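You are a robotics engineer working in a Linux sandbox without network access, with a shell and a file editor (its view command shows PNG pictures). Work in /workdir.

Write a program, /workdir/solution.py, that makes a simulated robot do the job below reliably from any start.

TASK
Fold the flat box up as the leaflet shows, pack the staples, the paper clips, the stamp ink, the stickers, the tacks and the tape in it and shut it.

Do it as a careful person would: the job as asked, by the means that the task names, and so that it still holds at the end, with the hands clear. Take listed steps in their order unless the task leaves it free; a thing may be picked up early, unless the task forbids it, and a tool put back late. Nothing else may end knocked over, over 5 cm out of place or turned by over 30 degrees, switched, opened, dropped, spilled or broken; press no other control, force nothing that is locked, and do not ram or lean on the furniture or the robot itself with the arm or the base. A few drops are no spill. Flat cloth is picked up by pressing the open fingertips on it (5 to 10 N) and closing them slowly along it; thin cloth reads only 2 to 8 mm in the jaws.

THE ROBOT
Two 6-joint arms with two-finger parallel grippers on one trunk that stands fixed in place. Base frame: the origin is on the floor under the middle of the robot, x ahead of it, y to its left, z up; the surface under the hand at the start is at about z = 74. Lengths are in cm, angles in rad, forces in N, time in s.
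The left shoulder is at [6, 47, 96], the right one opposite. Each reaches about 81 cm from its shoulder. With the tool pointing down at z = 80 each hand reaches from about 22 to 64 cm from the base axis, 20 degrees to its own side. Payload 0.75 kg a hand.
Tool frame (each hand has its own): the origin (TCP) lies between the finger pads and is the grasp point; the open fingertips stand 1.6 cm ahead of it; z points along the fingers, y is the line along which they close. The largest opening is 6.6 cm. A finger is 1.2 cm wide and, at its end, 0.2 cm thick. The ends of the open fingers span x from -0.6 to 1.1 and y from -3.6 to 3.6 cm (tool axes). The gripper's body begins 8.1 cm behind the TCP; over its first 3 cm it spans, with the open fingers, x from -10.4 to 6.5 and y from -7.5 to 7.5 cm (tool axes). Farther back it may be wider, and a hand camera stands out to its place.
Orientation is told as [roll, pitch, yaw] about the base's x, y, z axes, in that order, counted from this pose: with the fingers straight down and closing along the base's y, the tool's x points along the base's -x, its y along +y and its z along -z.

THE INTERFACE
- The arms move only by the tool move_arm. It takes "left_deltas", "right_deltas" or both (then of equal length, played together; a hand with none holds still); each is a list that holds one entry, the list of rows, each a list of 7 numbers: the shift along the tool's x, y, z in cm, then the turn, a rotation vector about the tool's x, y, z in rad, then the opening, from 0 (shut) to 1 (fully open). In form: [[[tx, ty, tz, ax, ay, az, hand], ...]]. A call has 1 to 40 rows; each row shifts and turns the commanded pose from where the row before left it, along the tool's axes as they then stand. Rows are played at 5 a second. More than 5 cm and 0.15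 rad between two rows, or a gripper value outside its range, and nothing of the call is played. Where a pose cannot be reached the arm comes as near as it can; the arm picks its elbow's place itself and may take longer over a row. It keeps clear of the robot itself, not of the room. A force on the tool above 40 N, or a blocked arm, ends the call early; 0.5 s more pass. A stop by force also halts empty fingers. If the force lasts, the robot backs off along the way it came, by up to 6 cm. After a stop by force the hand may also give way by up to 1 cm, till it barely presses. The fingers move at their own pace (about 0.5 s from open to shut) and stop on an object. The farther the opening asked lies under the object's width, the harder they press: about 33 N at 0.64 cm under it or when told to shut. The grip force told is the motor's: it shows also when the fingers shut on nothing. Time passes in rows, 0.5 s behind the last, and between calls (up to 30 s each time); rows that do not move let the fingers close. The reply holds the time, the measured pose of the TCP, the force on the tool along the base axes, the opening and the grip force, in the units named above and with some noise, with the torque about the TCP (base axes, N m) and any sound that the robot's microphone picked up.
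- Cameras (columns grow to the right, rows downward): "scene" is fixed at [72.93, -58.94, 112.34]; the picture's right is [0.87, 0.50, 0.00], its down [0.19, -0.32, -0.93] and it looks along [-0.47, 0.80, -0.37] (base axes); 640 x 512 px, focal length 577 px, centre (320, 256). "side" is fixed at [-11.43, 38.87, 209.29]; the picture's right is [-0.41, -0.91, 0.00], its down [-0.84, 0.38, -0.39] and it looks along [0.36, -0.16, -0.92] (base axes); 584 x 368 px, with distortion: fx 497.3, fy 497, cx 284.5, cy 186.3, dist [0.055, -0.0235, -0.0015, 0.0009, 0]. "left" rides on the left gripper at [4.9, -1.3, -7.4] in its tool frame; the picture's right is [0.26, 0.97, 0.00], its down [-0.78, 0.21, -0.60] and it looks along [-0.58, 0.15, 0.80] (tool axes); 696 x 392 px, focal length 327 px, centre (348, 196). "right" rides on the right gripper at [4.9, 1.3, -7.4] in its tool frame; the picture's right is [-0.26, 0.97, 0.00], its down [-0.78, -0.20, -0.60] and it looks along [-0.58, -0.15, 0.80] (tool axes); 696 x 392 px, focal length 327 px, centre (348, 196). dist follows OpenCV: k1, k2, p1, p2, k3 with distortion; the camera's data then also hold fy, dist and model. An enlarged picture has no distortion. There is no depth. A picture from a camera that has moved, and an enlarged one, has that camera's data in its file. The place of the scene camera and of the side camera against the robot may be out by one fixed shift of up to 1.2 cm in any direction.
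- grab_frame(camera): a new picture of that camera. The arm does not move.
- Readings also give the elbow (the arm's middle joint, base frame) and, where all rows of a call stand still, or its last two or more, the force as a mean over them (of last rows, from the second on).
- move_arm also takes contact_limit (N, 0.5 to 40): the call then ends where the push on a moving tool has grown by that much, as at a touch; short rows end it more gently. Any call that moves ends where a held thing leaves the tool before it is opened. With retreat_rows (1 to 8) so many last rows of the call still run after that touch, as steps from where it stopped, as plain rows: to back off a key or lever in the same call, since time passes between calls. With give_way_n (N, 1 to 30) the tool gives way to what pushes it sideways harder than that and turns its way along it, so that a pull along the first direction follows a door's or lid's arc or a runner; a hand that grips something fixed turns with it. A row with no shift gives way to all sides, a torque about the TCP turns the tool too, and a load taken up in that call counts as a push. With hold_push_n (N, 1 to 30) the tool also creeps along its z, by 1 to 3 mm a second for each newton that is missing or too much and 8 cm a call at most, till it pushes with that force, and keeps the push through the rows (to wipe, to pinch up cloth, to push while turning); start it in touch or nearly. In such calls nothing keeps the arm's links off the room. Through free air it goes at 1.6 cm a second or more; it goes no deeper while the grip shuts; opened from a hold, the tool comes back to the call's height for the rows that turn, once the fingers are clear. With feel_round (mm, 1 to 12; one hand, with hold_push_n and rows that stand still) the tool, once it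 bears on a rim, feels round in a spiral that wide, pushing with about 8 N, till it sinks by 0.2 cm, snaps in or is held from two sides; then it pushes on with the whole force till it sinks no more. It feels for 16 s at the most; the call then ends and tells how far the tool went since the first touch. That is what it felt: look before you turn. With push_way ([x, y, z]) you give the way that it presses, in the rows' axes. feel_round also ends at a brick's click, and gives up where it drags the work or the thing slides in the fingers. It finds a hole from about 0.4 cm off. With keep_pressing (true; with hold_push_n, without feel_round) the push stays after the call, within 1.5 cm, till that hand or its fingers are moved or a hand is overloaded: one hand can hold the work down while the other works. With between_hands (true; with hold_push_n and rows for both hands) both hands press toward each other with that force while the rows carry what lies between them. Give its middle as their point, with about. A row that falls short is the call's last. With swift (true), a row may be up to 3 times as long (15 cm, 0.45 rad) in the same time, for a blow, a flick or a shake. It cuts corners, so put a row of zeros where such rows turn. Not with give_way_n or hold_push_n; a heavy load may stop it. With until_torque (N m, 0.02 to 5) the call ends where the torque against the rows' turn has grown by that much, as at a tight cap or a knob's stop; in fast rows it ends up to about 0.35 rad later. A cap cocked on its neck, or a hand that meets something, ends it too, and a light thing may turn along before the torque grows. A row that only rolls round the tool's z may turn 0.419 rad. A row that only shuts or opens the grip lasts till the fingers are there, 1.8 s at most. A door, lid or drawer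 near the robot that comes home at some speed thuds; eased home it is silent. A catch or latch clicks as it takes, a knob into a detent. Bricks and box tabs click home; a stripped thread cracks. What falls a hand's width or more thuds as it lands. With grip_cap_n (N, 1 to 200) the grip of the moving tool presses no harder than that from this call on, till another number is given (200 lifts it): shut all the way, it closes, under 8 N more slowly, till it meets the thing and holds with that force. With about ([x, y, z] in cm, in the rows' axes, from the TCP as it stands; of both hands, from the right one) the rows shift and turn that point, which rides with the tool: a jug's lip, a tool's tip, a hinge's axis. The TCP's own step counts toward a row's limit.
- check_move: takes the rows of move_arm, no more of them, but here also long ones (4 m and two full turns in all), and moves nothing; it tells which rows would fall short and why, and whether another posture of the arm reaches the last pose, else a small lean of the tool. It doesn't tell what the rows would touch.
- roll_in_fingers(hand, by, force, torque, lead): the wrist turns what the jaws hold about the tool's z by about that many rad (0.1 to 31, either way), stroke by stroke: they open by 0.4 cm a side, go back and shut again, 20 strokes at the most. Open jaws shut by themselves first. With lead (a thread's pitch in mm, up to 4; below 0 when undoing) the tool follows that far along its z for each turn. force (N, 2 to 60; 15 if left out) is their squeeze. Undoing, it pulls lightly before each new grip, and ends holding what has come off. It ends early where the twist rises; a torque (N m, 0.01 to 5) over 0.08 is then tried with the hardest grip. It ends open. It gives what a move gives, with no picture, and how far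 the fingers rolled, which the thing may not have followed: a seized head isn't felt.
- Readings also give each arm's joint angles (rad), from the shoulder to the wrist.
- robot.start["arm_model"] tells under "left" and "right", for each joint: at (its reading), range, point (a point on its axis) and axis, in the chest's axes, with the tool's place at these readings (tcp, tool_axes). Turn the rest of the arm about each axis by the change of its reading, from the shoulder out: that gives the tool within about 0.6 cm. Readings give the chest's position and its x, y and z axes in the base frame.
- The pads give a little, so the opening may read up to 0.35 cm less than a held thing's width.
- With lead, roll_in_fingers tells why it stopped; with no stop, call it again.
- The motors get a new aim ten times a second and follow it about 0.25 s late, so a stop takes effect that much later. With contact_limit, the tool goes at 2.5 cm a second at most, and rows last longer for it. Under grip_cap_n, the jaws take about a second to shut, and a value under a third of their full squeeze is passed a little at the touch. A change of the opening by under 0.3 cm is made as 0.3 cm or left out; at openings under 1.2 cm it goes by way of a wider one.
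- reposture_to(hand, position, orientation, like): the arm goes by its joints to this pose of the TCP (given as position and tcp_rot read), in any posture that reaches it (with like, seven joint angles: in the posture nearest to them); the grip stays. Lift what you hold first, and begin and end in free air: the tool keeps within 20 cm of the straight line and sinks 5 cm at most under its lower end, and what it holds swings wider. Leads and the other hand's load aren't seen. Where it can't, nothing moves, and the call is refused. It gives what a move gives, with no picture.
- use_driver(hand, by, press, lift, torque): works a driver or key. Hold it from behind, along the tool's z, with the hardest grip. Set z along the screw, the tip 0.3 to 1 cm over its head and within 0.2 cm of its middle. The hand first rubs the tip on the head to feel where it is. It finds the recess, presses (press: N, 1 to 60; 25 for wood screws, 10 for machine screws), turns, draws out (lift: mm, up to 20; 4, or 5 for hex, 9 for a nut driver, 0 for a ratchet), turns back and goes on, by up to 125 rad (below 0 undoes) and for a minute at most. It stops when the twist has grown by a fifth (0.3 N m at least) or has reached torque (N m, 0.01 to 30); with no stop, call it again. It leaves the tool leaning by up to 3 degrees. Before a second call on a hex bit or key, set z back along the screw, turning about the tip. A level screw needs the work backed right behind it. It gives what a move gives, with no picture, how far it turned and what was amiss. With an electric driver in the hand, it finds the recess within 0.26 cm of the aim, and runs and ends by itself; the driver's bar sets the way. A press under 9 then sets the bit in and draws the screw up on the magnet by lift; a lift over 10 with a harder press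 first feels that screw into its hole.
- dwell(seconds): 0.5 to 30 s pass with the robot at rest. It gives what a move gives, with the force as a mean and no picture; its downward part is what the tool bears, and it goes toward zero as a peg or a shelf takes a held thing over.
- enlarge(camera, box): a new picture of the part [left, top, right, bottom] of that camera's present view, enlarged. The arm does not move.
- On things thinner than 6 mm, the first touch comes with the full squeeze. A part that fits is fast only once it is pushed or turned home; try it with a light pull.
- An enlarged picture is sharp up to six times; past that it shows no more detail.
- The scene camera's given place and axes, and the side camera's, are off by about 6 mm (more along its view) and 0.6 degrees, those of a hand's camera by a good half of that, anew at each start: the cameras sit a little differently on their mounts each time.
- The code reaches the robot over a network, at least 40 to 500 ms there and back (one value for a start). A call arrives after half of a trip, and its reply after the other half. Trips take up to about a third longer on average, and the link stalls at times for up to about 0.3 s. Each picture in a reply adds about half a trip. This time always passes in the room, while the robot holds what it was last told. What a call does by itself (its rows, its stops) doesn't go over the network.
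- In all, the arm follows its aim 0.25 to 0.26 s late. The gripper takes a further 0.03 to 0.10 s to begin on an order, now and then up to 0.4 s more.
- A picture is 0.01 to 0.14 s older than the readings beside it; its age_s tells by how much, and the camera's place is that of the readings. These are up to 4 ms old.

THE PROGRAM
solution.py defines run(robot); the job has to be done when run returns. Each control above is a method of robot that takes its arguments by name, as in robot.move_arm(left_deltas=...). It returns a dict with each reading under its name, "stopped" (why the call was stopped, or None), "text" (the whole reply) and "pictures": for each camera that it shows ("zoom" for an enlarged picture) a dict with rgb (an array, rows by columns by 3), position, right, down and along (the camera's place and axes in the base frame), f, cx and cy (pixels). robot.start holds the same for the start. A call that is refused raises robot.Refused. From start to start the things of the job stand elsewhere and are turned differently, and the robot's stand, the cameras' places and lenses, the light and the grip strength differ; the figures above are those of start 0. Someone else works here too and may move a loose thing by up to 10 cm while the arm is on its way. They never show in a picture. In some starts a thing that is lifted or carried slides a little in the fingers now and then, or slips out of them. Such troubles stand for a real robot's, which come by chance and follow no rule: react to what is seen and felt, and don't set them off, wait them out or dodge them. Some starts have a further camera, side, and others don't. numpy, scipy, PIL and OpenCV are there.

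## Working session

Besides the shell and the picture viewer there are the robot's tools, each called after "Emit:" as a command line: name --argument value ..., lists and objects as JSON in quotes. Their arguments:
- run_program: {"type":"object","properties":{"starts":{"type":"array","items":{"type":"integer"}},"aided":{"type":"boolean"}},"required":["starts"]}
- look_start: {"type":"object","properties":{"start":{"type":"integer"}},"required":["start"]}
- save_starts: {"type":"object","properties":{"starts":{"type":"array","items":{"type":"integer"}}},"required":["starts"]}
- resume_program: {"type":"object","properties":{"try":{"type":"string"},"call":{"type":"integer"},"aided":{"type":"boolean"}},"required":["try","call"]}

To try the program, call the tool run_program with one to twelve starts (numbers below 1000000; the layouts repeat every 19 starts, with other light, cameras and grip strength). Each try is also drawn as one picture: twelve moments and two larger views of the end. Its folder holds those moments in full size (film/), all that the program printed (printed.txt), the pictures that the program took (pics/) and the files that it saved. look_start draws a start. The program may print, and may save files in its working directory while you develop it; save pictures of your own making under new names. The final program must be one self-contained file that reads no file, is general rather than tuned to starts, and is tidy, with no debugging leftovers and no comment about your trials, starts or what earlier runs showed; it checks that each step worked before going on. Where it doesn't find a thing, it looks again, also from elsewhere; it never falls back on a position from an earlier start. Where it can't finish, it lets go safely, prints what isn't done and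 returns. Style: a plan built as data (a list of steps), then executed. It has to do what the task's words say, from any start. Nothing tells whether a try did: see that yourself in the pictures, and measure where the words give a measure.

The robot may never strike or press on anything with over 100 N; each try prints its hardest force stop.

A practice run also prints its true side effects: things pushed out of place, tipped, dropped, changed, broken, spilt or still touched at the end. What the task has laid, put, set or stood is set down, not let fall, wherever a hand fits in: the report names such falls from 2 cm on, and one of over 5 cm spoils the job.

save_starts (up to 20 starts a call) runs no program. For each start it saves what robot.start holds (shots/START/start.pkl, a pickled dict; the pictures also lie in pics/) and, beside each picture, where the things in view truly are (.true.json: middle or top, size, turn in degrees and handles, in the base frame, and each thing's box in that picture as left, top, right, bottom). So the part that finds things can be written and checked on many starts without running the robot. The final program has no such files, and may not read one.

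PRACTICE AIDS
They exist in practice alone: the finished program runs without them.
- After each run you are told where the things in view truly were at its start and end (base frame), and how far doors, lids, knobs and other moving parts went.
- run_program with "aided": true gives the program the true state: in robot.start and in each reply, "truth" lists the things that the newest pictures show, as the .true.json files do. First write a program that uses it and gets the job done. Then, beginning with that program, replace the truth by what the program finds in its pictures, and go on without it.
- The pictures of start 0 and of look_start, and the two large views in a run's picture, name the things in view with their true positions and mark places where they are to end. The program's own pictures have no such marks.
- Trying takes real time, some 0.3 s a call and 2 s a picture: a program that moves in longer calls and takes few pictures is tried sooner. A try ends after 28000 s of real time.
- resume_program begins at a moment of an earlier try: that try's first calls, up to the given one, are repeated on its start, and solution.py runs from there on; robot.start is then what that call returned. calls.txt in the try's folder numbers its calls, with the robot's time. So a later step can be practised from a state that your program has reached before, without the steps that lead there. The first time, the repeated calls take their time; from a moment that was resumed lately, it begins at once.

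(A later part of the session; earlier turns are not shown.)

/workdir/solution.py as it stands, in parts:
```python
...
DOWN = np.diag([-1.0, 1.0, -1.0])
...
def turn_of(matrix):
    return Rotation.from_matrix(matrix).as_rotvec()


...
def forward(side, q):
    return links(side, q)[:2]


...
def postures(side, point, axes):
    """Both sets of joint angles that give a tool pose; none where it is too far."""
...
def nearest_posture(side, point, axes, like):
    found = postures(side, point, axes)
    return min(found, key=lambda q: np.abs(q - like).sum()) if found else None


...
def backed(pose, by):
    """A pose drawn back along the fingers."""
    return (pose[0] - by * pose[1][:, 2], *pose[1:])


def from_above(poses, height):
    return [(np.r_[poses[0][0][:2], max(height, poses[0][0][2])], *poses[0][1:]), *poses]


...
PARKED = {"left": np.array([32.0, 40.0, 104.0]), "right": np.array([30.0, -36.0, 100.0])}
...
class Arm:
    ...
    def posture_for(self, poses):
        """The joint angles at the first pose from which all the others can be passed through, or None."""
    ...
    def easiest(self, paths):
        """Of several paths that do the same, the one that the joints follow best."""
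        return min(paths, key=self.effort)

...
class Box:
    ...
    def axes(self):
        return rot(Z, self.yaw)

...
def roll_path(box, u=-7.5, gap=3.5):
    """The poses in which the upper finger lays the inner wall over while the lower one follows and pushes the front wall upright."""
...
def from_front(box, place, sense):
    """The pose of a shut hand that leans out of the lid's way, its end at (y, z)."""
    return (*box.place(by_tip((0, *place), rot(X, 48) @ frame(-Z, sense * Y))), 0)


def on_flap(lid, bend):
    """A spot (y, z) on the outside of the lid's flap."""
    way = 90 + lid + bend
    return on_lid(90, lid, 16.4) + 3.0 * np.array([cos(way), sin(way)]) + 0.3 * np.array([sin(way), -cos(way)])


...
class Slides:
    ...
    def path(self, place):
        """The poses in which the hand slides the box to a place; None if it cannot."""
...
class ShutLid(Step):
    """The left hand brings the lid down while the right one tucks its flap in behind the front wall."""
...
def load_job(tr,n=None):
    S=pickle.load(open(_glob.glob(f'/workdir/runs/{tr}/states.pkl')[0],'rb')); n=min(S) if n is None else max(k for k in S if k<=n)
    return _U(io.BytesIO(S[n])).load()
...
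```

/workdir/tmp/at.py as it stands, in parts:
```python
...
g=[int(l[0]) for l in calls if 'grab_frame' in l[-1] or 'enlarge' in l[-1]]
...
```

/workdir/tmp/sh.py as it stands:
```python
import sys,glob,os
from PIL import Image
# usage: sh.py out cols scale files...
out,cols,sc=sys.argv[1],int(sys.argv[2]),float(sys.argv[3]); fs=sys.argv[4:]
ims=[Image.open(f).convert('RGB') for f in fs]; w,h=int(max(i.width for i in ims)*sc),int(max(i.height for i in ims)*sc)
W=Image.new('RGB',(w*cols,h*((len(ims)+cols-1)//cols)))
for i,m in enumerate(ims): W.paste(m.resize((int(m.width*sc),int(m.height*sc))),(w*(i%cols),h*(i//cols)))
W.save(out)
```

```bash
cd /workdir && for s in 101 104 105 109; do echo ---- $s; sed -n '/pack staples/,/stand back/p' runs/128_start$s/log.txt | grep -v "lid wing" | cut -c1-380; done; echo; echo --- 105 shut; sed -n '/shut lid/,$p' runs/128_start105/log.txt | cut -c1-420
```

```text
---- 101
#629 pack staples/0 36.4,36.5,1 good=[51.8  0.7 74.4] 2  e=[ 0.1 -0.1] 1 [ 0.85S ] [ 0.97S ] 
#657 pack staples/1 36.4,36.5,1 good=[30.5  9.1 74. ] 90  e=[-0.1  0.1] 0 [ 0.98S ] [ 0.96S ] 
#680 pack staples/2 36.4,36.5,1 good=[42.1 33.9 74.3] 0  e=[0.2 0.2] -2  @680 ..
#684 pack paper clips/0 36.2,36.6,1 good=[42.8  1.  74.4] 174  e=[-0.1 -0.2] 0 [ 0.94S ] [ 0.97S ] 
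#707 pack paper clips/1 36.2,36.6,1 good=[30.8 34.  74.3] 0  e=[0.1 0.2] -1  @707 .
#709 pack stamp ink/0 36.3,36.4,1 good=[51.5 -7.1 74.4] 0  e=[-0.  -0.3] 0 [ 0.97S ] [ 0.95S ] 
#734 pack stamp ink/1 36.3,36.4,1 good=[32.1  4.8 74. ] 45  e=[-0.   0.1] 0 [ 0.91 ] [ 0.95S ] 
#742 pack stamp ink/2 36.3,36.4,1 good=[32.5 10.6 74. ] 41  e=[-0.1  0.1] -2 [ 0.98S ] [ 0.97S ] 
#765 pack stamp ink/3 36.3,36.4,1 good=[35.5 39.9 74.3] 0  e=[0.2 0.2] -1  @765 ..
#769 pack stickers/0 36.5,36.7,1 err=0.2,0.3,0.0 good=[42.6 -6.8 74.4] 176  e=[-0.1 -0.3] 0 [ 0.96S ] [ 0.98S ] 
#794 pack stickers/1 36.5,36.7,1 err=0.2,0.3,0.0 good=[32.1  3.7 74. ] 43  e=[-0.2  0.2] -1 [ 0.98S ] [ 0.97S ] 
#817 pack stickers/2 36.5,36.7,1 err=0.2,0.3,-0.2 good=[41.8 39.6 74.3] 0  e=[0.1 0.2] -1  @817 ..
#821 pack tacks/0 36.4,36.6,1 good=[ 51.2 -15.   74.4] 4  e=[-0.  -0.3] 1 [ 0.97S ] [ 0.97S ] 
#849 pack tacks/1 36.4,36.6,1 good=[31.8  3.4 74. ] 45  e=[-0.1  0.2] -1 [ 0.97S ] [ 0.92S ] 
#873 pack tacks/2 36.4,36.6,1 good=[36.  36.  74.3] 0  e=[0.1 0.2] -2  @873 ..[ None ] [ None ] [ 0.82 ] [ 0.94S ] 
#886 pack tape/0 36.3,36.6,1 good=[ 42.6 -14.4  74.4] 0  e=[ 0.2 -0.1] 5 [ 0.96S ] [ 0.97S ] 
#911 pack tape/1 36.3,36.6,1 good=[33.3 -0.9 74. ] 11  e=[-0.1  0.1] 61 [ 0.97S ] <<#926 stopped in row 6 (left hand): the force on the tool changed by as much as was asked>> 
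  !! TROUBLE the left hand was stopped on its way
<<#927 stopped in row 1 (left hand): the force on the tool changed by as much as was asked>> {drift left [-0.12 -0.   -0.01]} [ None ] [ None ] {drift right [ 0.14 -0.03  0.05]} [ None ] [ None ] [ None ] [ None ] [ 0.88S ] 
#948 pack tape/2 36.3,36.6,1 good=[40.4 37.5 74.3] 165  e=[0.2 0.3] 86  @948 ..
#952 stand back wall/0 36.6,36.5,1 err=0.3,-0.0,-0.2 BW=0(0) LID=0(-0) 
---- 104
#696 pack staples/0 34.8,46.3,-9 err=0.2,0.4,-0.3 good=[33.6 -6.3 74.4] 135  e=[0.  0.2] 2 [ 0.87S ] [ 0.96S ] 
#723 pack staples/1 34.8,46.3,-9 err=0.2,0.4,-0.3 good=[39.2 42.7 74.3] 171  e=[0.5 0.1] 2  @723 ..
#727 pack paper clips/0 34.9,46.3,-8 err=0.3,0.3,0.1 good=[ 39.8 -13.   74.4] 128  e=[0.5 0.1] 2 [ 0.96S ] [ 0.97S ] 
#753 pack paper clips/1 34.9,46.3,-8 err=0.3,0.3,0.1 good=[27.5  2.7 74. ] 135  e=[0.2 0.4] 1 [ 0.97S ] [ 0.97S ] 
#775 pack paper clips/2 34.9,46.3,-8 err=0.3,0.3,0.1 good=[29.2 44.7 74.3] 171  e=[0.5 0.3] 1  @775 ..
#779 pack stamp ink/0 34.9,46.3,-9 err=0.4,0.4,-0.2 good=[40.  -1.4 74.4] 133  e=[0.7 0. ] 1 [ 0.94S ] <<#798 left hand out of reach, : row 5 (row 5: the arm can't take that pose from this posture; short by 0.5 cm and 0.017 rad)>> 
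  !! TROUBLE the left hand was stopped on its way
<<#799 stopped in row 1 (left hand): the force on the tool changed by as much as was asked>> {drift left [-0.32 -0.28 -0.18]} [ 0.92S ] 
#806 pack stamp ink/1 34.9,46.3,-9 err=0.4,0.4,-0.2 good=[35.1 50.1 74.3] 172  e=[0.5 0.4] 0  @806 ..
#810 pack stickers/0 35.0,46.3,-8 err=0.4,0.3,0.1 good=[45.7 -7.9 74.4] 38  e=[0.5 0.1] 90 {drift right [-0.13 -0.02 -0.67]} [ 0.98S ] [ 0.97S ] 
#839 pack stickers/1 35.0,46.3,-8 err=0.4,0.3,0.1 good=[29.3  5.1 74. ] 0  e=[0.3 0.4] 1 [ 0.97S ] [ 0.98S ] 
#863 pack stickers/2 35.0,46.3,-8 err=0.4,0.3,0.1 good=[41.2 48.  74.3] 171  e=[0.4 0.4] 1  @863 ..
#867 pack tacks/0 34.9,46.4,-9 err=0.4,0.4,0.0 good=[45.8  4.  74.4] 135  e=[0.5 0.3] 0 [ 0.96S ] [ 0.94S ] 
#891 pack tacks/1 34.9,46.4,-9 err=0.4,0.4,-0.0 good=[29.5 50.1 74.3] 172  e=[0.5 0.2] 2  @891 ..
#895 pack tape/0 35.0,46.4,-9 err=0.4,0.4,-0.2 good=[51.5 -2.9 74.4] 34  e=[0.4 0. ] 87 [ 0.96S ] [ 0.96S ] 
#922 pack tape/1 35.0,46.4,-9 err=0.4,0.4,-0.2 good=[31.9  8.1 74. ] 15  e=[0.2 0.3] 57 [ 0.97S ] [ 0.84 ] 
#948 pack tape/2 35.0,46.4,-9 err=0.4,0.4,-0.2 good=[40.7 42.8 74.2] 171  e=[0.3 0.3] 58  @948 ..
#952 stand back wall/0 34.9,46.3,-9 err=0.4,0.3,-0.1 BW=0(0) LID=0(-0) 
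---- 105
#717 pack staples/0 35.1,15.3,7 good=[54.1 -7.5 74.4] 139  e=[ 0.3 -0. ] 1 [ 0.96S ] [ None ] [ None ] [ None ] [ None ] [ 0.60 ] [ 0.95S ] 
#751 pack staples/1 35.1,15.3,7 good=[32.2 -2.3 74. ] 137  e=[0.3 0.4] 1 [ 0.94S ] [ None ] [ None ] [ None ] [ None ] [ None ] [ 0.83 ] [ 0.87S ] 
#791 pack staples/2 35.1,15.3,7 good=[41.3 12.8 74.3] 8  e=[0.2 0.2] 0  @791 .[ 0.93S ] 
#796 pack paper clips/0 35.3,15.3,7 good=[48.  -1.4 74.4] 131  e=[ 0.3 -0.1] 0 [ 0.94S ] [ 0.83 ] 
#821 pack paper clips/1 35.3,15.3,7 good=[30.2 12.1 74.3] 7  e=[ 1. -0.] -0  @821 .
#823 pack stamp ink/0 35.3,15.2,7 good=[ 48.7 -13.4  74.4] 137  e=[ 0.3 -0.3] -0 [ 0.96S ] [ 0.93S ] 
#849 pack stamp ink/1 35.3,15.2,7 good=[30.1 -2.9 74. ] 90  e=[-0.   0.3] 0 [ 0.98S ] [ 0.95S ] 
#872 pack stamp ink/2 35.3,15.2,7 good=[35.2 19.  74.3] 8  e=[0.2 0.3] -0  @872 .
#874 pack stickers/0 35.2,15.2,7 good=[42.5 -6.8 74.4] 45  e=[ 0.4 -0. ] -88 [ 0.96S ] [ 0.97S ] 
#898 pack stickers/1 35.2,15.2,7 good=[40.3 18.4 74.3] 8  e=[0.  0.3] -0  @898 .
#900 pack tacks/0 35.2,15.2,7 good=[ 43.3 -18.4  74.4] 139  e=[0.5 0.1] -1 [ 0.96S ] [ 0.97S ] 
#927 pack tacks/1 35.2,15.2,7 good=[30.5 -2.3 74. ] 90  e=[0.1 0.1] 0 [ 0.97S ] [ 0.97S ] 
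#953 pack tacks/2 35.2,15.2,7 good=[34.7 14.9 74.3] 8  e=[0.2 0.2] 0  @953 .
#955 pack tape/0 35.2,15.2,7 good=[ 37.1 -12.1  74.4] 26  e=[0.5 0.2] 74 [ 0.94S ] [ 0.96S ] 
#977 pack tape/1 35.2,15.2,7 good=[30.4 -2.5 74. ] 11  e=[-0.   0.2] -4 [ 0.96S ] [ 0.71 ] 
#997 pack tape/2 35.2,15.2,7 good=[29.6 17.3 74.3] 144  e=[ 0.1 -0.1] -3  @997 ..
#1003 stand back wall/0 35.3,15.2,7 BW=0(0) LID=0(-0) 
---- 109
#641 pack staples/0 35.8,40.3,-6 err=0.4,-0.2,-0.1 good=[ 40.6 -18.4  74.4] 45  e=[ 0.6 -0.3] -1 [ 0.96S ] [ 0.97S ] 
#664 pack staples/1 35.8,40.3,-6 err=0.4,-0.2,-0.1 good=[28.6  6.6 74. ] 90  e=[-0.  -0.1] -1 [ 0.96S ] [ 0.97S ] 
#685 pack staples/2 35.8,40.3,-6 err=0.4,-0.2,-0.2 good=[41.2 36.9 74.3] 174  e=[ 0.3 -0.1] -2  @685 ..
#689 pack paper clips/0 35.5,40.4,-6 good=[ 46.9 -12.4  74.4] 38  e=[ 0.4 -0.3] -2 [ 0.95S ] [ 0.93S ] 
#712 pack paper clips/1 35.5,40.4,-6 good=[28.5  5.2 74. ] 90  e=[-0.   0.1] -2 [ 0.95S ] [ 0.96S ] 
#736 pack paper clips/2 35.5,40.4,-6 good=[29.8 38.7 74.3] 174  e=[ 0.1 -0.1] -2  @736 .[ 0.91S ] 
#741 pack stamp ink/0 35.5,40.3,-6 good=[ 35.3 -12.4  74.4] 43  e=[ 0.5 -0.1] -2 [ 0.95S ] [ 0.96S ] 
#763 pack stamp ink/1 35.5,40.3,-6 good=[28.6  6.7 74. ] 90  e=[-0.1  0.1] -2 [ 0.97S ] [ 0.96S ] 
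#787 pack stamp ink/2 35.5,40.3,-6 good=[35.6 43.6 74.3] 174  e=[ 0.3 -0.3] -2  @787 ..
#791 pack stickers/0 35.6,40.4,-6 good=[41.7 -6.4 74.4] 39  e=[ 0.4 -0. ] -2 [ 0.95S ] [ 0.95S ] 
#818 pack stickers/1 35.6,40.4,-6 good=[41.5 42.3 74.3] 174  e=[ 0.2 -0.4] 88  @818 ..[ 0.93S ] 
#825 pack tacks/0 35.6,40.4,-6 good=[30.1 -6.6 74.4] 45  e=[ 0.4 -0.3] -3 [ 0.94S ] [ 0.92S ] 
#850 pack tacks/1 35.6,40.4,-6 good=[29.7 44.1 74.3] 172  e=[ 0.2 -0.1] -2  @850 ..
#854 pack tape/0 35.5,40.4,-6 good=[36.3 -0.4 74.4] 19  e=[0.1 0. ] -21 [ 0.94S ] [ 0.95S ] 
#875 pack tape/1 35.5,40.4,-6 good=[35.  38.2 74.3] 6  e=[ 0.1 -0.2] 82  @875 ..
#879 stand back wall/0 35.7,40.3,-6 err=0.3,-0.2,-0.4 BW=0(0) LID=0(-0) 

--- 105 shut
#1046 shut lid/0 37.4,16.1,11 BW=40(41) LID=16(15) 
   over 5.5,6.1 F=4,3 o=6.6 db=0.1,-0.5,0 BW=90 LID=67 
   ready -9.3,11.9 F=2,-0 o=0.0   
   home 5.9,3.5 F=2,12 o=6.6  LID=93 FLAP=87 
   off 28.6,5.7 F=-0,0 o=6.6  LBE=90 LW=93 [0.71 0.23][0.77 0.21][0.76 0.18][0.75 0.21][0.80 0.17][0.78 0.16]
  !! TROUBLE the box is not seen clearly
[0.71 0.25][0.79 0.15][0.79 0.15][0.79 0.16][0.78 0.17][0.79 0.20]
  !! TROUBLE the box is not seen clearly
[0.74 0.21][0.79 0.16][0.79 0.16][0.80 0.16][0.80 0.16][0.76 0.17]
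  !! TROUBLE the box is not seen clearly
[0.71 0.24][0.79 0.18][0.79 0.16][0.81 0.16][0.99 0.14]
#1143 shut lid/4 38.0,15.2,10 err=0.2,0.3,-0.2 BW=90(88) LID=90(94) 
ALL DONE
t 2169.9
```

```bash
cd /workdir && for s in 102 100 104 105 107 113; do echo ---- $s; sed -n '/roll inner wall\/0/,/lid wing/p' runs/128_start$s/log.txt | cut -c1-400; done
```

```text
---- 102
#469 roll inner wall/0 34.2,22.6,2 err=0.0,0.4,-0.1 FW=35(34) WT=62(59) IW=14(18) 
  slide [34.23 22.65  2.38] -> [32.98  8.65 25.38] margin -1.9 -> 1.8
.
#480 roll inner wall/0 33.4,8.9,25 err=0.0,0.5,-0.4 FW=35(34) WT=62(59) IW=15(18) <<#493 stopped in row 2 (right hand): the force on the tool passed its limit at 44 N >> 
  !! TROUBLE the right hand was stopped on its way
{drift right [-0.24  0.04  0.05]} {drift left [-0.11  0.15  0.35]} ..
#507 roll inner wall/1 33.5,8.8,25 FW=48(45) WT=42(59) IW=40(24) 
  slide [33.5   8.78 24.81] -> [33.    8.78 25.81] margin 1.3 -> 1.8
..
#520 roll inner wall/1 33.4,8.9,26 err=0.1,0.3,0.2 FW=47(44) WT=55(59) IW=28(24) <<#535 stopped in row 1 (right hand): the held thing left the tool>> {left read-aim [ 0.64 -0.62  1.49] F [-1.4, 0.8, 3.2]} {right read-aim [ 1.64 -1.5  -0.16] F [-0.6, -1.2, 0.1]} 
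   over -6.0,3.4 F=-0,4 o=3.4 db=-1.2,1.4,0 WT=92 FW=89 IW=33 {drift left [ 0.04  0.53 -0.48]} 
   beside -7.5,4.6 F=-4,-1 o=3.3  LFE=90 
   pinched -8.4,0.8 F=-1,1 o=0.8  IW=110 WT=70 {drift right [-0.13  0.03  0.11]} 
   low -8.3,0.9 F=-1,-0 o=0.8  IW=101 WT=79 <<#562 heard: click, click>> 
   lean -8.6,1.9 F=-0,7 o=1.1 db=-0.0,-0.2,4  .
#568 roll inner wall/2 31.2,11.0,25 err=0.0,0.5,0.0 FW=90(90) WT=85(81) IW=95(98)  @568 
#568 click inner wall's/0 31.2,11.0,25 err=0.0,0.5,0.0  @568 ..
#572 left lid wing/0 31.1,11.0,25 err=-0.1,0.4,-0.3 LW=0 
---- 100
#397 roll inner wall/0 36.7,22.1,-5 err=0.5,-0.1,0.2 FW=35(36) WT=49(55) IW=25(17) 
  slide [36.74 22.15 -5.47] -> [39.99 20.15 -1.47] margin -2.0 -> 2.6
.
#408 roll inner wall/0 40.0,20.1,-2 err=0.4,-0.1,-0.0 FW=35(36) WT=48(55) IW=26(17) 
   over -6.8,3.7 F=-3,4 o=3.6 db=-0.4,0.7,0 WT=86 FW=90 IW=30 <<#430 stopped in row 7 (right hand): the held thing left the tool>> {left read-aim [-0.88 -0.13 -2.01] F [-0.7, 1.2, 1.0]} {right read-aim [ 0.52 -0.72 -0.56] F [-1.5, -1.5, 1.3]} 
   beside -7.5,4.8 F=-2,-1 o=3.3 db=-0.3,0.7,0  
   pinched -8.3,0.6 F=-0,4 o=2.4 db=-0.6,-0.7,0 IW=72 WT=90 <<#439 right hand out of reach, : row 9 (row 9: the arm can't take that pose from this posture; short by 1.6 cm and 0.07 rad)>> 
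  !! TROUBLE the right hand was stopped on its way
{drift right [ 0.27 -0.48  0.29]} {drift left [ 0.2  -0.07  0.02]} ..
#450 roll inner wall/1 39.7,21.3,-2 err=0.4,0.2,0.1 FW=86(90) WT=58(76) IW=29(102) <<#465 heard: click, click>> 
   over -6.6,3.6 F=-3,1 o=3.5 db=-0.6,0.7,0 WT=80 IW=99 
   beside -7.3,4.7 F=-3,-0 o=3.3 db=0.6,0.3,0  
   pinched -8.3,1.0 F=1,0 o=0.8   ..
#486 roll inner wall/2 39.2,22.8,-1 err=0.4,-0.1,0.2 FW=85(90) WT=81(80) IW=95(99)  @486 
#486 click inner wall's/0 39.2,22.8,-1 err=0.4,-0.1,0.2  @486 .
#488 left lid wing/0 39.3,22.8,-2 err=0.4,-0.1,0.0 LW=0(0) | dz 0.1 o=6.0 F=18 a=0 h=0.4 | shut o=4.7 F=13 a=0 h=0.2 25 27 22 | tilt 52 o=4.1 F=23 a=52 h=-0.1 4 | back o=6.6 F=4 a=25 h=-0.1
---- 104
#397 roll inner wall/0 30.4,27.0,-5 err=0.3,0.4,-0.1 FW=35(34) WT=56(58) IW=14(12) 
  slide [30.35 26.99 -5.29] -> [35.85 24.99  8.71] margin -4.8 -> 1.5
..
#410 roll inner wall/0 36.0,24.8,9 err=0.3,0.5,-0.2 FW=35(35) WT=56(58) IW=14(12) <<#414 right hand out of reach, : row 21 (row 21: the arm can't take that pose from this posture; short by 1.7 cm and 0.087 rad)>> 
  !! TROUBLE the right hand was stopped on its way
{drift right [-0.12  0.36 -0.29]} ..
#424 roll inner wall/1 36.1,24.8,9 err=0.3,0.5,-0.3 FW=35(35) WT=56(58) IW=15(12) <<#441 stopped in row 3 (right hand): the held thing left the tool>> {left read-aim [-0.48  0.66 -3.14] F [-1.1, -0.5, -0.6]} {right read-aim [ 1.03 -0.17  0.04] F [1.3, -0.7, 3.1]} 
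   over -6.2,3.1 F=0,6 o=3.5 db=-1.3,1.0,0 LFE=91 WT=97 FW=90 IW=29 LS=90 {drift left [-0.21  0.16 -0.32]} 
   beside -7.3,4.6 F=-2,-1 o=3.3   
   pinched -8.4,0.8 F=-2,4 o=2.2 db=-0.4,-1.0,0 IW=78 WT=86 <<#457 right hand out of reach, : row 10 (row 10: the arm can't take that pose from this posture; short by 0.8 cm and 0.035 rad)>> 
  !! TROUBLE the right hand was stopped on its way
{drift right [-0.18  0.02  0.32]} ..
#467 roll inner wall/2 34.4,26.5,9 err=0.4,0.4,-0.3 FW=88(90) WT=58(77) IW=22(102) 
  slide [34.42 26.54  9.18] -> [35.67 24.54 10.18] margin 0.2 -> 1.5
..
#480 roll inner wall/2 35.6,24.5,10 err=0.2,0.3,0.1 FW=90(90) WT=55(78) IW=30(101) <<#494 heard: click, click>> 
   over -6.5,3.5 F=-3,2 o=3.5 db=-0.6,0.6,0 WT=80 IW=99 
   beside -7.4,4.7 F=-3,-1 o=3.3 db=0.7,-0.0,0  
   pinched -8.4,0.9 F=0,1 o=0.8 db=0.4,-0.1,0  ..
#515 roll inner wall/3 34.8,26.1,10 err=0.3,0.2,0.1 FW=88(90) WT=85(81) IW=95(98)  @515 
#515 click inner wall's/0 34.8,26.1,10 err=0.3,0.2,0.1  @515 .
#517 left lid wing/0 34.9,26.1,10 err=0.4,0.2,0.1 LW=0(0) 
---- 105
#391 roll inner wall/0 35.1,24.6,-5 FW=37(34) WT=48(56) IW=16(11) 
  slide [35.06 24.63 -4.83] -> [39.31 19.63 -0.83] margin -3.5 -> 2.3
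.
#402 roll inner wall/0 39.3,19.5,-0 FW=38(35) WT=49(56) IW=16(11) <<#419 stopped in row 4 (right hand): the held thing left the tool>> {left read-aim [-0.6   0.77 -3.99] F [-0.6, 0.1, 0.4]} {right read-aim [ 0.63 -0.02  0.09] F [0.6, -0.8, 3.2]} 
   over -7.0,3.5 F=-1,6 o=3.5  WT=96 FW=90 IW=25 LS=90 {drift left [-0.16  0.18 -0.16]} 
   beside -7.3,4.9 F=-3,-1 o=3.3  RS=90 
   pinched -8.4,1.0 F=-4,3 o=1.7 db=-0.5,-0.5,0 IW=94 WT=76 <<#435 right hand out of reach, : row 9 (row 9: the arm can't take that pose from this posture; short by 0.7 cm and 0.035 rad)>> 
  !! TROUBLE the right hand was stopped on its way
{drift right [-0.03 -0.53  0.27]} ..
#445 roll inner wall/1 38.9,20.2,-0 FW=88(90) WT=58(76) IW=27(103) <<#461 heard: click, click>> 
   over -6.9,3.6 F=-4,1 o=3.5  WT=80 IW=99 
   beside -7.5,5.1 F=-2,-1 o=3.3   
   pinched -8.4,0.8 F=0,3 o=0.8   ..
#481 roll inner wall/2 38.4,21.4,-0 FW=87(90) WT=82(80) IW=106(99)  @481 
#481 click inner wall's/0 38.4,21.4,-0  @481 .
#483 left lid wing/0 38.6,21.5,-1 LW=0(0) | dz -0.0 o=5.8 F=13 a=0 h=0.0 | shut o=5.2 F=12 a=0 h=-0.1 LETUP 11 14 22 | tilt None o=3.2 F=20 a=0 h=-0.3 STOP 8 | back o=6.5 F=8 a=0 h=-0.3 STOP
---- 107
#383 roll inner wall/0 38.1,23.2,-9 err=0.3,0.2,0.5 FW=35(35) WT=61(57) IW=8(12) 
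  slide [38.07 23.15 -9.01] -> [40.07 20.15 -1.01] margin -2.0 -> 2.5
.
#394 roll inner wall/0 40.0,20.1,-0 FW=36(35) WT=61(57) IW=8(12) 
   over -6.8,3.6 F=-2,5 o=3.5 db=-0.7,0.6,0 WT=92 FW=89 IW=22 
   beside -7.4,5.1 F=-4,-2 o=3.3   
   pinched -8.4,0.7 F=-0,5 o=1.8 db=-0.5,-0.5,0 IW=96 WT=75 
   low -8.4,0.5 F=-1,2 o=0.8 db=-0.8,-0.1,0 IW=103 <<#433 heard: click, click>> 
   lean -8.3,1.7 F=-2,7 o=1.0 db=-0.5,-0.1,4 WT=80 ..
#441 roll inner wall/1 38.9,21.1,1 err=0.3,0.2,0.3 FW=89(90) WT=90(79) IW=96(100)  @441 
#441 click inner wall's/0 38.9,21.1,1 err=0.3,0.2,0.3  @441 
#441 left lid wing/0 38.9,21.1,1 err=0.3,0.2,0.3 LW=0 | dz 0.1 o=5.8 F=15 a=0 h=0.3 | shut o=4.7 F=12 a=0 h=0.2 35 29 32 31 | tilt 51 o=4.5 F=32 a=55 h=0.4 16 | back o=6.4 F=16 a=28 h=0.4
---- 113
#392 roll inner wall/0 43.5,21.7,-14 err=0.8,-0.2,-0.4 FW=36(35) WT=43(54) IW=26(14) <<#408 stopped in row 1 (right hand): the held thing left the tool>> {left read-aim [1.19 0.03 1.61] F [-0.5, -0.1, 4.1]} {right read-aim [ 0.71 -0.31  0.91] F [-2.0, -2.7, 2.9]} 
   over -6.8,3.6 F=-1,5 o=3.3 db=-0.8,0.7,0 LFE=94 WT=88 FW=90 IW=29 {drift left [-0.18 -0.12 -0.4 ]} 
   beside -7.4,4.9 F=-2,-1 o=3.3 db=-0.6,0.7,0 WT=92 
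   pinched -8.4,0.4 F=-1,3 o=0.8 db=-1.3,-0.2,0 IW=110 WT=70 LFE=90 {drift right [-0.03  0.29  0.24]} 
   low -8.4,0.7 F=2,1 o=0.8 db=-1.4,-0.2,0  
   lean -8.4,1.7 F=-1,8 o=1.0 db=-1.2,-0.2,4 IW=104 WT=77 
   low -8.4,0.6 F=2,1 o=0.8 db=-1.4,-0.1,0  <<#443 heard: click, click>> 
   lean -8.5,2.0 F=-2,9 o=1.1 db=-1.3,-0.1,5 IW=100 WT=80 .
#449 roll inner wall/1 42.9,22.7,-14 err=0.8,0.0,-0.6 FW=88(90) WT=85(80) IW=95(100)  @449 
#449 click inner wall's/0 42.9,22.7,-14 err=0.8,0.0,-0.6  @449 .
#451 left lid wing/0 42.7,22.4,-14 err=0.7,-0.3,-0.2 LW=0(0) | dz -0.0 o=5.7 F=36 a=0 h=0.7 | shut o=4.8 F=25 a=0 h=0.6 28 24 19 | tilt 53 o=4.2 F=20 a=53 h=0.4 13 | back o=6.5 F=13 a=26 h=0.4
```

```bash
cd /workdir && cat > tmp/gs.py <<'EOF'
import sys; sys.path.insert(0,'/workdir')
from solution import *
for tr,ns in (('128_start104',(863,891,948)),('128_start101',(765,817,873)),('128_start105',(872,898,953))):
    for n in ns:
        job=load_job(tr,n)[0]
        print(tr,n,{k:(np.round((g.place-job.box.origin)@job.box.axes,1)[:2].tolist(),g.sure,round(g.fit,2)) for k,g in job.goods.items()})
EOF
python3 tmp/gs.py; cat tmp/at.py; for s in 102 121 132 103; do echo ---- $s; grep -B3 -m2 TROUBLE runs/128_start$s/log.txt | cut -c1-500; done
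```

```text
128_start104 863 {'staples': ([4.8, -2.7], True, 0.89), 'paper clips': ([-2.7, -2.5], False, 0.62), 'stamp ink': ([-0.5, 3.8], True, 0.92), 'stickers': ([5.9, 2.6], True, 0.98), 'tacks': ([16.9, -40.2], True, 0.98), 'tape': ([23.0, -46.0], True, 0.97)}
128_start104 891 {'staples': ([2.3, -2.8], False, 0.56), 'paper clips': ([-5.3, -2.7], True, 0.95), 'stamp ink': ([-0.4, 3.7], True, 0.92), 'stickers': ([5.9, 2.6], True, 0.98), 'tacks': ([-5.9, 2.9], True, 0.94), 'tape': ([23.7, -46.2], True, 0.97)}
128_start104 948 {'staples': ([2.2, -2.9], False, 0.56), 'paper clips': ([-5.4, -2.7], True, 0.95), 'stamp ink': ([-0.4, 3.7], True, 0.92), 'stickers': ([5.9, 2.6], True, 0.98), 'tacks': ([-5.9, 2.8], True, 0.94), 'tape': ([6.2, -2.7], True, 0.97)}
128_start101 765 {'staples': ([5.7, -2.7], True, 0.96), 'stamp ink': ([-0.7, 3.5], True, 0.97), 'stickers': ([5.2, -43.4], True, 0.95), 'tacks': ([13.6, -51.7], True, 0.91), 'tape': ([4.7, -51.2], True, 0.96), 'paper clips': ([-5.6, -2.3], True, 0.97)}
128_start101 817 {'staples': ([5.5, -2.9], True, 0.96), 'stamp ink': ([-1.0, 3.3], True, 0.88), 'stickers': ([5.4, 2.8], True, 0.97), 'tacks': ([13.5, -51.9], True, 0.91), 'tape': ([5.0, 2.2], False, 0.52), 'paper clips': ([-5.7, -2.5], True, 0.97)}
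128_start101 873 {'staples': ([5.6, -2.8], True, 0.96), 'stamp ink': ([-0.9, 3.3], True, 0.88), 'stickers': ([5.4, 2.9], True, 0.97), 'tacks': ([-0.4, -0.6], True, 0.92), 'tape': ([5.0, 2.3], False, 0.52), 'paper clips': ([-5.8, -2.5], True, 0.95)}
128_start105 872 {'stamp ink': ([0.4, 3.7], True, 0.95), 'stickers': ([4.5, -22.7], True, 0.96), 'tacks': ([3.8, -34.4], True, 0.97), 'tape': ([-1.5, -27.3], True, 0.96), 'paper clips': ([-6.5, 0.0], False, 0.5), 'staples': ([5.7, -3.1], True, 0.87)}
128_start105 898 {'stamp ink': ([0.5, 3.7], True, 0.95), 'stickers': ([5.5, 2.5], True, 0.97), 'tacks': ([4.0, -34.4], True, 0.97), 'tape': ([-1.4, -27.3], True, 0.96), 'paper clips': ([-6.4, -0.0], False, 0.5), 'staples': ([5.8, -3.1], True, 0.87)}
128_start105 953 {'stamp ink': ([0.5, 3.7], True, 0.95), 'stickers': ([5.6, 2.4], True, 0.94), 'tacks': ([-0.5, -0.3], True, 0.97), 'tape': ([-1.3, -27.3], True, 0.96), 'paper clips': ([-4.4, -2.0], False, 0.77), 'staples': ([5.8, -3.1], True, 0.87)}
import sys,glob,os,re
# usage: at.py run call n -> picture files of the first n grab_frame calls from this call on
d='/workdir/runs/'+sys.argv[1]; c=int(sys.argv[2]); n=int(sys.argv[3])
calls=[l.split() for l in open(d+'/calls.txt') if l[:1].isdigit()]
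g=[int(l[0]) for l in calls if 'grab_frame' in l[-1] or 'enlarge' in l[-1]]
fs=sorted([f for f in glob.glob(d+'/pics/*.png') if int(os.path.basename(f).split('_')[0])>0],key=lambda f:int(os.path.basename(f).split('_')[0]))
assert len(fs)==len(g),(len(fs),len(g))
print(' '.join([f for f,k in zip(fs,g) if k>=c][:n]))
---- 102
  slide [28.34  6.51 11.25] -> [30.84  8.51  9.25] margin 0.7 -> 3.1
..
#177 right side/2 30.7,7.5,12 RS=50(53) | dz 0.2 o=6.6 F=12 a=53 h=0.2 14 <<#186 stopped in row 5 (left hand): the held thing left the tool>> {left read-aim [ 1.49 -1.06  2.67] F [0.4, 0.0, 1.0]} {right read-aim [-0.15 -0.14 -0.45] F [0.5, 0.7, -0.7]} <<#187 stopped in row 1 (left hand): the held thing left the tool>> {left read-aim [ 1.4  -1.04  2.5 ] F [-0.3, 0.3, 3.1]} {right read-aim [-0.16 -0.14 -0.44] F [0.1, 0.2, 0.1]} <<#188 stopped in row 1 (left hand): the held thing left the tool>> {l
  !! TROUBLE the left or right hand was stopped on its way
--
.
#242 left side/0 38.5,45.7,-36 LS=0(0) | dz -0.0 o=6.6 F=28 a=0 h=-0.1 | shut o=5.8 F=20 a=0 h=-0.1 29 30 22 | tilt 53 o=5.0 F=22 a=52 h=-0.5 12 | back o=6.5 F=12 a=25 h=-0.5
...[0.98 0.72][0.98 0.65][0.98 0.68]
  !! TROUBLE the box is not seen clearly
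---- 121
#143 right side/1 28.3,7.7,10 RS=25(24) 
  slide [28.28  7.73 10.29] -> [30.28  8.73  8.29] margin 0.6 -> 2.5
[0.84 0.86]..[0.94 0.75][0.95 0.66][0.97 0.65]
  !! TROUBLE the box is not seen clearly
--
#265 left side/1 38.8,44.9,-34 LS=28(30) | dz 0.1 o=6.6 F=18 a=29 h=-0.0 | shut o=6.0 F=15 a=30 h=0.2 30 24 17 | tilt 99 o=3.6 F=17 a=101 h=0.2 10 | back o=6.6 F=10 a=55 h=0.2
...
#287 left side/2 39.0,45.0,-34 LS=52(55) | dz 0.1 o=6.6 F=8 a=55 h=0.4 27 <<#296 stopped in row 6 (left hand): the held thing left the tool>> {left read-aim [-0.54  0.81  0.98] F [0.2, -1.0, 5.4]} {right read-aim [-0.16 -0.16 -0.49] F [0.2, -0.1, -0.2]} <<#297 stopped in row 1 (left hand): the held thing left the tool>> {left read-aim [-0.52  0.8   0.97] F [1.2, -1.9, 5.9]} {right read-aim [-0.1  -0.14 -0.49] F [0.7, 0.6, 0.8]} <<#298 stopped in row 1 (left hand): the held thing left the tool>> 
  !! TROUBLE the left or right hand was stopped on its way
---- 132
#204 left side/1 41.7,35.9,-9 err=0.7,0.0,0.4 LS=21(23) | dz -0.1 o=6.6 F=27 a=22 h=0.6 | shut o=6.1 F=22 a=22 h=0.8 31 38 30 30 | tilt 99 o=3.9 F=29 a=100 h=0.8 22 | back o=6.5 F=22 a=55 h=0.8
..
#225 left side/2 41.9,35.9,-8 err=0.6,0.1,0.4 LS=53(55) | dz 0.0 o=6.6 F=25 a=55 h=0.8 <<#234 stopped in row 5 (left hand): the force on the tool passed its limit at 42 N >> 
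  !! TROUBLE the left hand was stopped on its way
--
#906 pack stickers/2 38.3,17.7,2 err=0.8,0.1,0.6 good=[38.4  0.3 74. ] 176  e=[0.9 0.2] -1 [ 0.95S ] [ 0.95S ] 
#930 pack stickers/3 38.3,17.7,2 err=0.8,0.1,0.5 good=[43.4 20.6 74.3] 2  e=[0.6 0. ] 90  @930 .
#932 pack tacks/0 38.3,17.8,3 err=0.8,0.1,0.7 good=[ 59.  -27.2  74.4] 137  e=[ 1.8 -0.9] 9 [ 0.91 ] 
  !! TROUBLE the thing is not between the fingers as it was seen
---- 103
#74 feel how far/0 33.1,29.2,-5 
#91 feel how far/1 33.1,29.2,-5  @91 .
#94 right side/0 33.5,29.0,-5 err=0.3,-0.2,0.2 RS=0(0) | dz 0.0 o=6.5 F=16 a=0 h=-0.3 | shut o=5.8 F=19 a=0 h=-0.2 15 19 <<#105 left hand out of reach, : row 1 (row 1: the arm can't take that pose from this posture; short by 0.2 cm and 0.052 rad)>> 
  !! TROUBLE the left hand was stopped on its way
--
#453 roll inner wall/1 39.9,20.3,-1 err=0.2,-0.4,0.4 FW=54(52) WT=56(57) IW=51(48) 
   over -6.7,4.6 F=-7,15 o=3.6 db=0.0,1.0,0 LFE=118 WT=54 IW=53 
   beside -7.8,5.5 F=-3,2 o=3.3 db=0.1,0.9,0 LFE=115 <<#478 stopped in row 3 (right hand): the held thing left the tool>> {left read-aim [-0.29 -0.39  1.04] F [-2.1, 0.8, 3.0]} {right read-aim [-0.9   0.3  -3.43] F [-0.3, -0.9, 0.3]} <<#480 stopped in row 7 (left hand): the force on the tool passed its limit at 45 N >> 
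  !! TROUBLE the left hand was stopped on its way
```

```bash
cd /workdir && cat > tmp/sg.py <<'EOF'
import sys; sys.path.insert(0,'/workdir')
from solution import *
def jac(side,q):
    p,R=forward(side,q); J=[]
    for s in np.eye(6)*1e-4:
        p2,R2=forward(side,q+s); J.append(np.r_[(p2-p)/100,turn_of(R2@R.T)]/1e-4)
    return np.array(J).T
def amp(side,q):
    W=np.linalg.inv(jac(side,q).T)[:3]*np.array([.25,2,1.3,.12,.25,.05])
    return np.abs(W).sum(1).max().round(0)
job=load_job('128_start95',969)[0]; box=job.box; r=job.right
tucks=ShutLid.tucks(box); t=r.easiest(tucks); front=1 if t is tucks[0] else -1
q=r.posture_for(from_above(t,84)); box.origin+=box.axes[:,1]*-0.0
for pl in [(-11,5),(-9.1,3.5),(-13,5.5),(-13,10.5),on_flap(66,35),on_flap(66,60),on_flap(66,75),on_flap(66,90),on_flap(66,108),(-7,8),(-7.4,6.5)]:
    q=nearest_posture('right',*from_front(box,pl,front)[:2],q); print(np.round(pl,1),q,amp('right',q))
for tr,n,st in (('128_start104',397,(36,24.8,9)),('128_start100',397,(40,20.1,-2)),('128_start102',469,(33.4,8.9,25)),('128_start107',383,(40,20.1,0))):
    job=load_job(tr,n)[0]; box=job.box; r=job.right; box.origin[:2]=st[:2]; box.yaw=st[2]
    roll=roll_path(box); q=r.posture_for(from_above(roll,box.above)); print(tr,'home',postures('right',PARKED['right'],DOWN)[0],'start',q)
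    for p in roll+[backed(roll[-1],8)]:
        q=nearest_posture('right',*p[:2],q); print('  ',q,amp('right',q))
EOF
python3 tmp/sg.py; sed -n '995,999p' runs/128_start95/calls.txt | cut -c1-200; head -3 runs/128_start95/calls.txt;  sed -n '408,418p' runs/128_start104/calls.txt | cut -c1-200
```

```text
[-11   5] [ 0.8   0.81  1.45  1.24  0.6  -0.2 ] 10.0
[-9.1  3.5] [ 0.82  0.88  1.36  1.22  0.58 -0.16] 11.0
[-13.    5.5] [ 0.77  0.77  1.53  1.27  0.61 -0.26] 10.0
[-13.   10.5] [ 0.77  0.66  1.52  1.13  0.65 -0.1 ] 10.0
[-9.3 11.9] [0.82 0.71 1.37 1.02 0.65 0.09] 11.0
[-8.9 10.7] [0.83 0.74 1.36 1.04 0.64 0.07] 11.0
[-8.5 10.1] [0.83 0.76 1.34 1.04 0.63 0.07] 11.0
[-7.8  9.6] [0.84 0.78 1.32 1.03 0.63 0.08] 12.0
[-6.9  9.3] [0.85 0.81 1.28 1.02 0.63 0.11] 12.0
[-7  8] [0.85 0.83 1.28 1.05 0.62 0.07] 12.0
[-7.4  6.5] [0.85 0.85 1.3  1.1  0.6  0.01] 12.0
128_start104 home [ 0.43 -0.29  2.08  0.    1.35  0.43] start [ 0.98  0.61  1.46 -2.37 -0.68  0.3 ]
   [ 0.98  0.75  1.48 -2.19 -0.57  0.09] 11.0
   [ 1.01  0.82  1.38 -2.25 -0.57  0.17] 13.0
   [ 1.03  0.83  1.31 -2.32 -0.59  0.27] 13.0
   [ 1.05  0.87  1.22 -2.38 -0.62  0.36] 15.0
   [ 1.08  0.92  1.11 -2.44 -0.64  0.44] 16.0
   [ 1.09  0.98  1.   -2.48 -0.67  0.51] 19.0
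   [ 1.1   1.    0.99 -2.48 -0.67  0.51] 19.0
   [ 1.1   1.01  0.98 -2.48 -0.66  0.51] 19.0
   [ 1.1   1.02  0.98 -2.47 -0.66  0.5 ] 19.0
   [ 1.04  0.76  1.27 -2.42 -0.67  0.4 ] 14.0
128_start100 home [ 0.43 -0.29  2.08  0.    1.35  0.43] start [ 0.97  0.5   1.66 -2.34 -0.5   0.39]
   [ 0.97  0.65  1.68 -2.05 -0.4   0.07] 10.0
   [ 1.    0.72  1.58 -2.13 -0.4   0.17] 11.0
   [ 1.02  0.73  1.51 -2.24 -0.42  0.3 ] 12.0
   [ 1.04  0.77  1.43 -2.33 -0.44  0.42] 13.0
   [ 1.05  0.81  1.33 -2.41 -0.46  0.51] 14.0
   [ 1.07  0.87  1.24 -2.47 -0.49  0.59] 15.0
   [ 1.07  0.89  1.22 -2.47 -0.48  0.59] 15.0
   [ 1.07  0.9   1.22 -2.47 -0.48  0.58] 15.0
   [ 1.07  0.91  1.21 -2.46 -0.47  0.57] 15.0
   [ 1.02  0.65  1.48 -2.41 -0.49  0.49] 12.0
128_start102 home [ 0.43 -0.29  2.08  0.    1.35  0.43] start [0.65 0.41 1.8  0.87 0.96 2.82]
   [0.65 0.57 1.83 0.98 0.85 2.64] 9.0
   [0.7  0.61 1.8  1.01 0.82 2.65] 9.0
   [0.74 0.59 1.79 1.   0.82 2.71] 9.0
   [0.78 0.6  1.76 1.   0.81 2.75] 9.0
   [0.81 0.61 1.73 1.   0.79 2.79] 9.0
   [0.85 0.64 1.7  1.   0.77 2.82] 9.0
   [0.85 0.65 1.7  1.01 0.77 2.81] 9.0
   [0.86 0.66 1.69 1.02 0.76 2.8 ] 9.0
   [0.86 0.67 1.69 1.03 0.75 2.79] 9.0
   [0.75 0.49 1.77 0.92 0.88 2.84] 9.0
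128_start107 home [ 0.43 -0.29  2.08  0.    1.35  0.43] start [ 0.95  0.51  1.65 -2.32 -0.54  0.33]
   [ 0.95  0.66  1.67 -2.04 -0.43  0.01] 10.0
   [ 0.98  0.72  1.57 -2.12 -0.43  0.12] 11.0
   [ 1.    0.74  1.5  -2.22 -0.45  0.24] 12.0
   [ 1.02  0.77  1.42 -2.31 -0.48  0.36] 12.0
   [ 1.04  0.82  1.32 -2.38 -0.5   0.45] 13.0
   [ 1.05  0.88  1.23 -2.44 -0.52  0.52] 15.0
   [ 1.05  0.89  1.22 -2.44 -0.51  0.52] 15.0
   [ 1.06  0.9   1.21 -2.43 -0.51  0.52] 15.0
   [ 1.06  0.91  1.21 -2.42 -0.5   0.51] 15.0
   [ 1.    0.66  1.47 -2.38 -0.52  0.43] 12.0
995 1636.5 s move_arm
996 1637.6 s move_arm
997 1639.1 s move_arm
998 1640.2 s move_arm
999 1641.5 s move_arm
1 1.9 s move_arm
2 2.8 s reposture_to
3 3.0 s grab_frame
408 674.1 s grab_frame
409 676.3 s move_arm
410 676.4 s grab_frame
411 679.5 s move_arm
412 681.1 s move_arm
413 682.3 s move_arm
414 687.2 s move_arm
415 692.0 s move_arm
416 692.8 s reposture_to
417 693.6 s move_arm
418 694.8 s move_arm
```

```bash
cd /workdir && python3 tmp/sh.py tmp/a.png 3 0.7 $(python3 tmp/at.py 128_start105 1075 6) && python3 tmp/sh.py tmp/b.png 3 0.7 $(python3 tmp/at.py 128_start95 1000 3) ; ls runs/128_start95/film | head -20
```

```text
00_0s.png
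01_50s.png
02_99s.png
03_175s.png
04_275s.png
05_425s.png
06_630s.png
07_777s.png
08_960s.png
09_1244s.png
10_1537s.png
11_1885s.png
```

View /workdir/tmp/a.png

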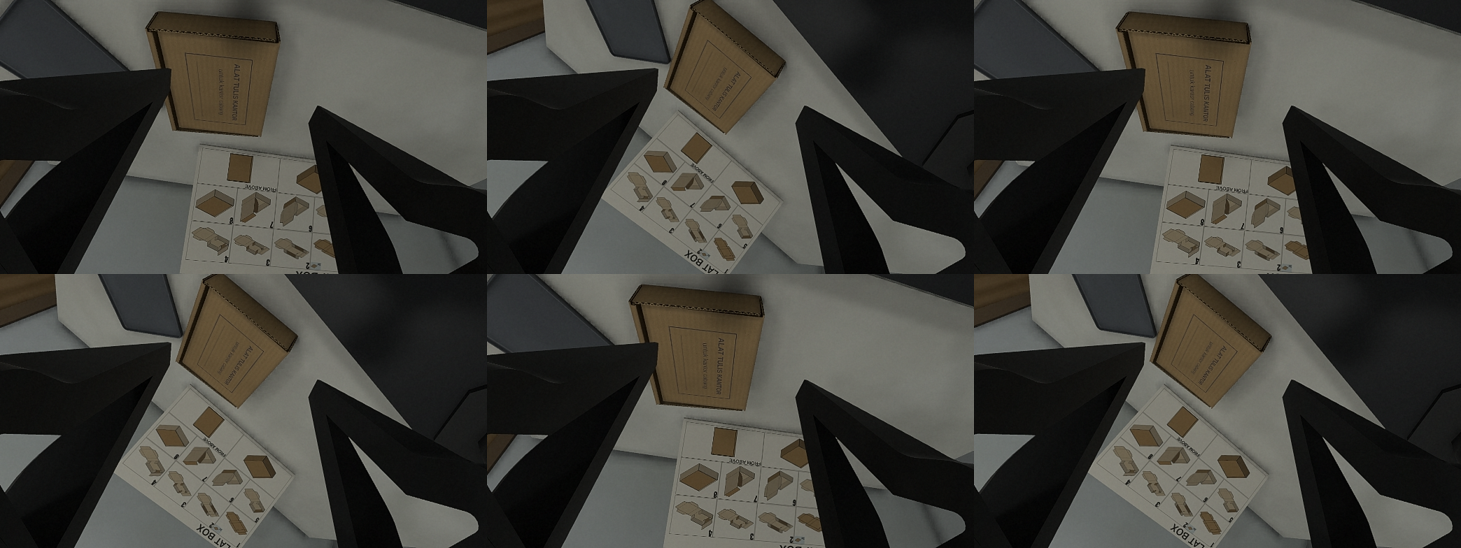

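```bash
cd /workdir && python3 tmp/sh.py tmp/b.png 3 0.7 $(python3 tmp/at.py 128_start95 1000 3) runs/128_start95/film/10_1537s.png runs/128_start95/film/11_1885s.png runs/128_start103/film/11*.png; ls runs/128_start95/pics | tail -5; ls runs/128_start95
```

```text
988_left.png
990_left.json
990_left.png
992_left.json
992_left.png
calls.txt
film
film.png
log.txt
pics
printed.txt
solution.py
states.pkl
```

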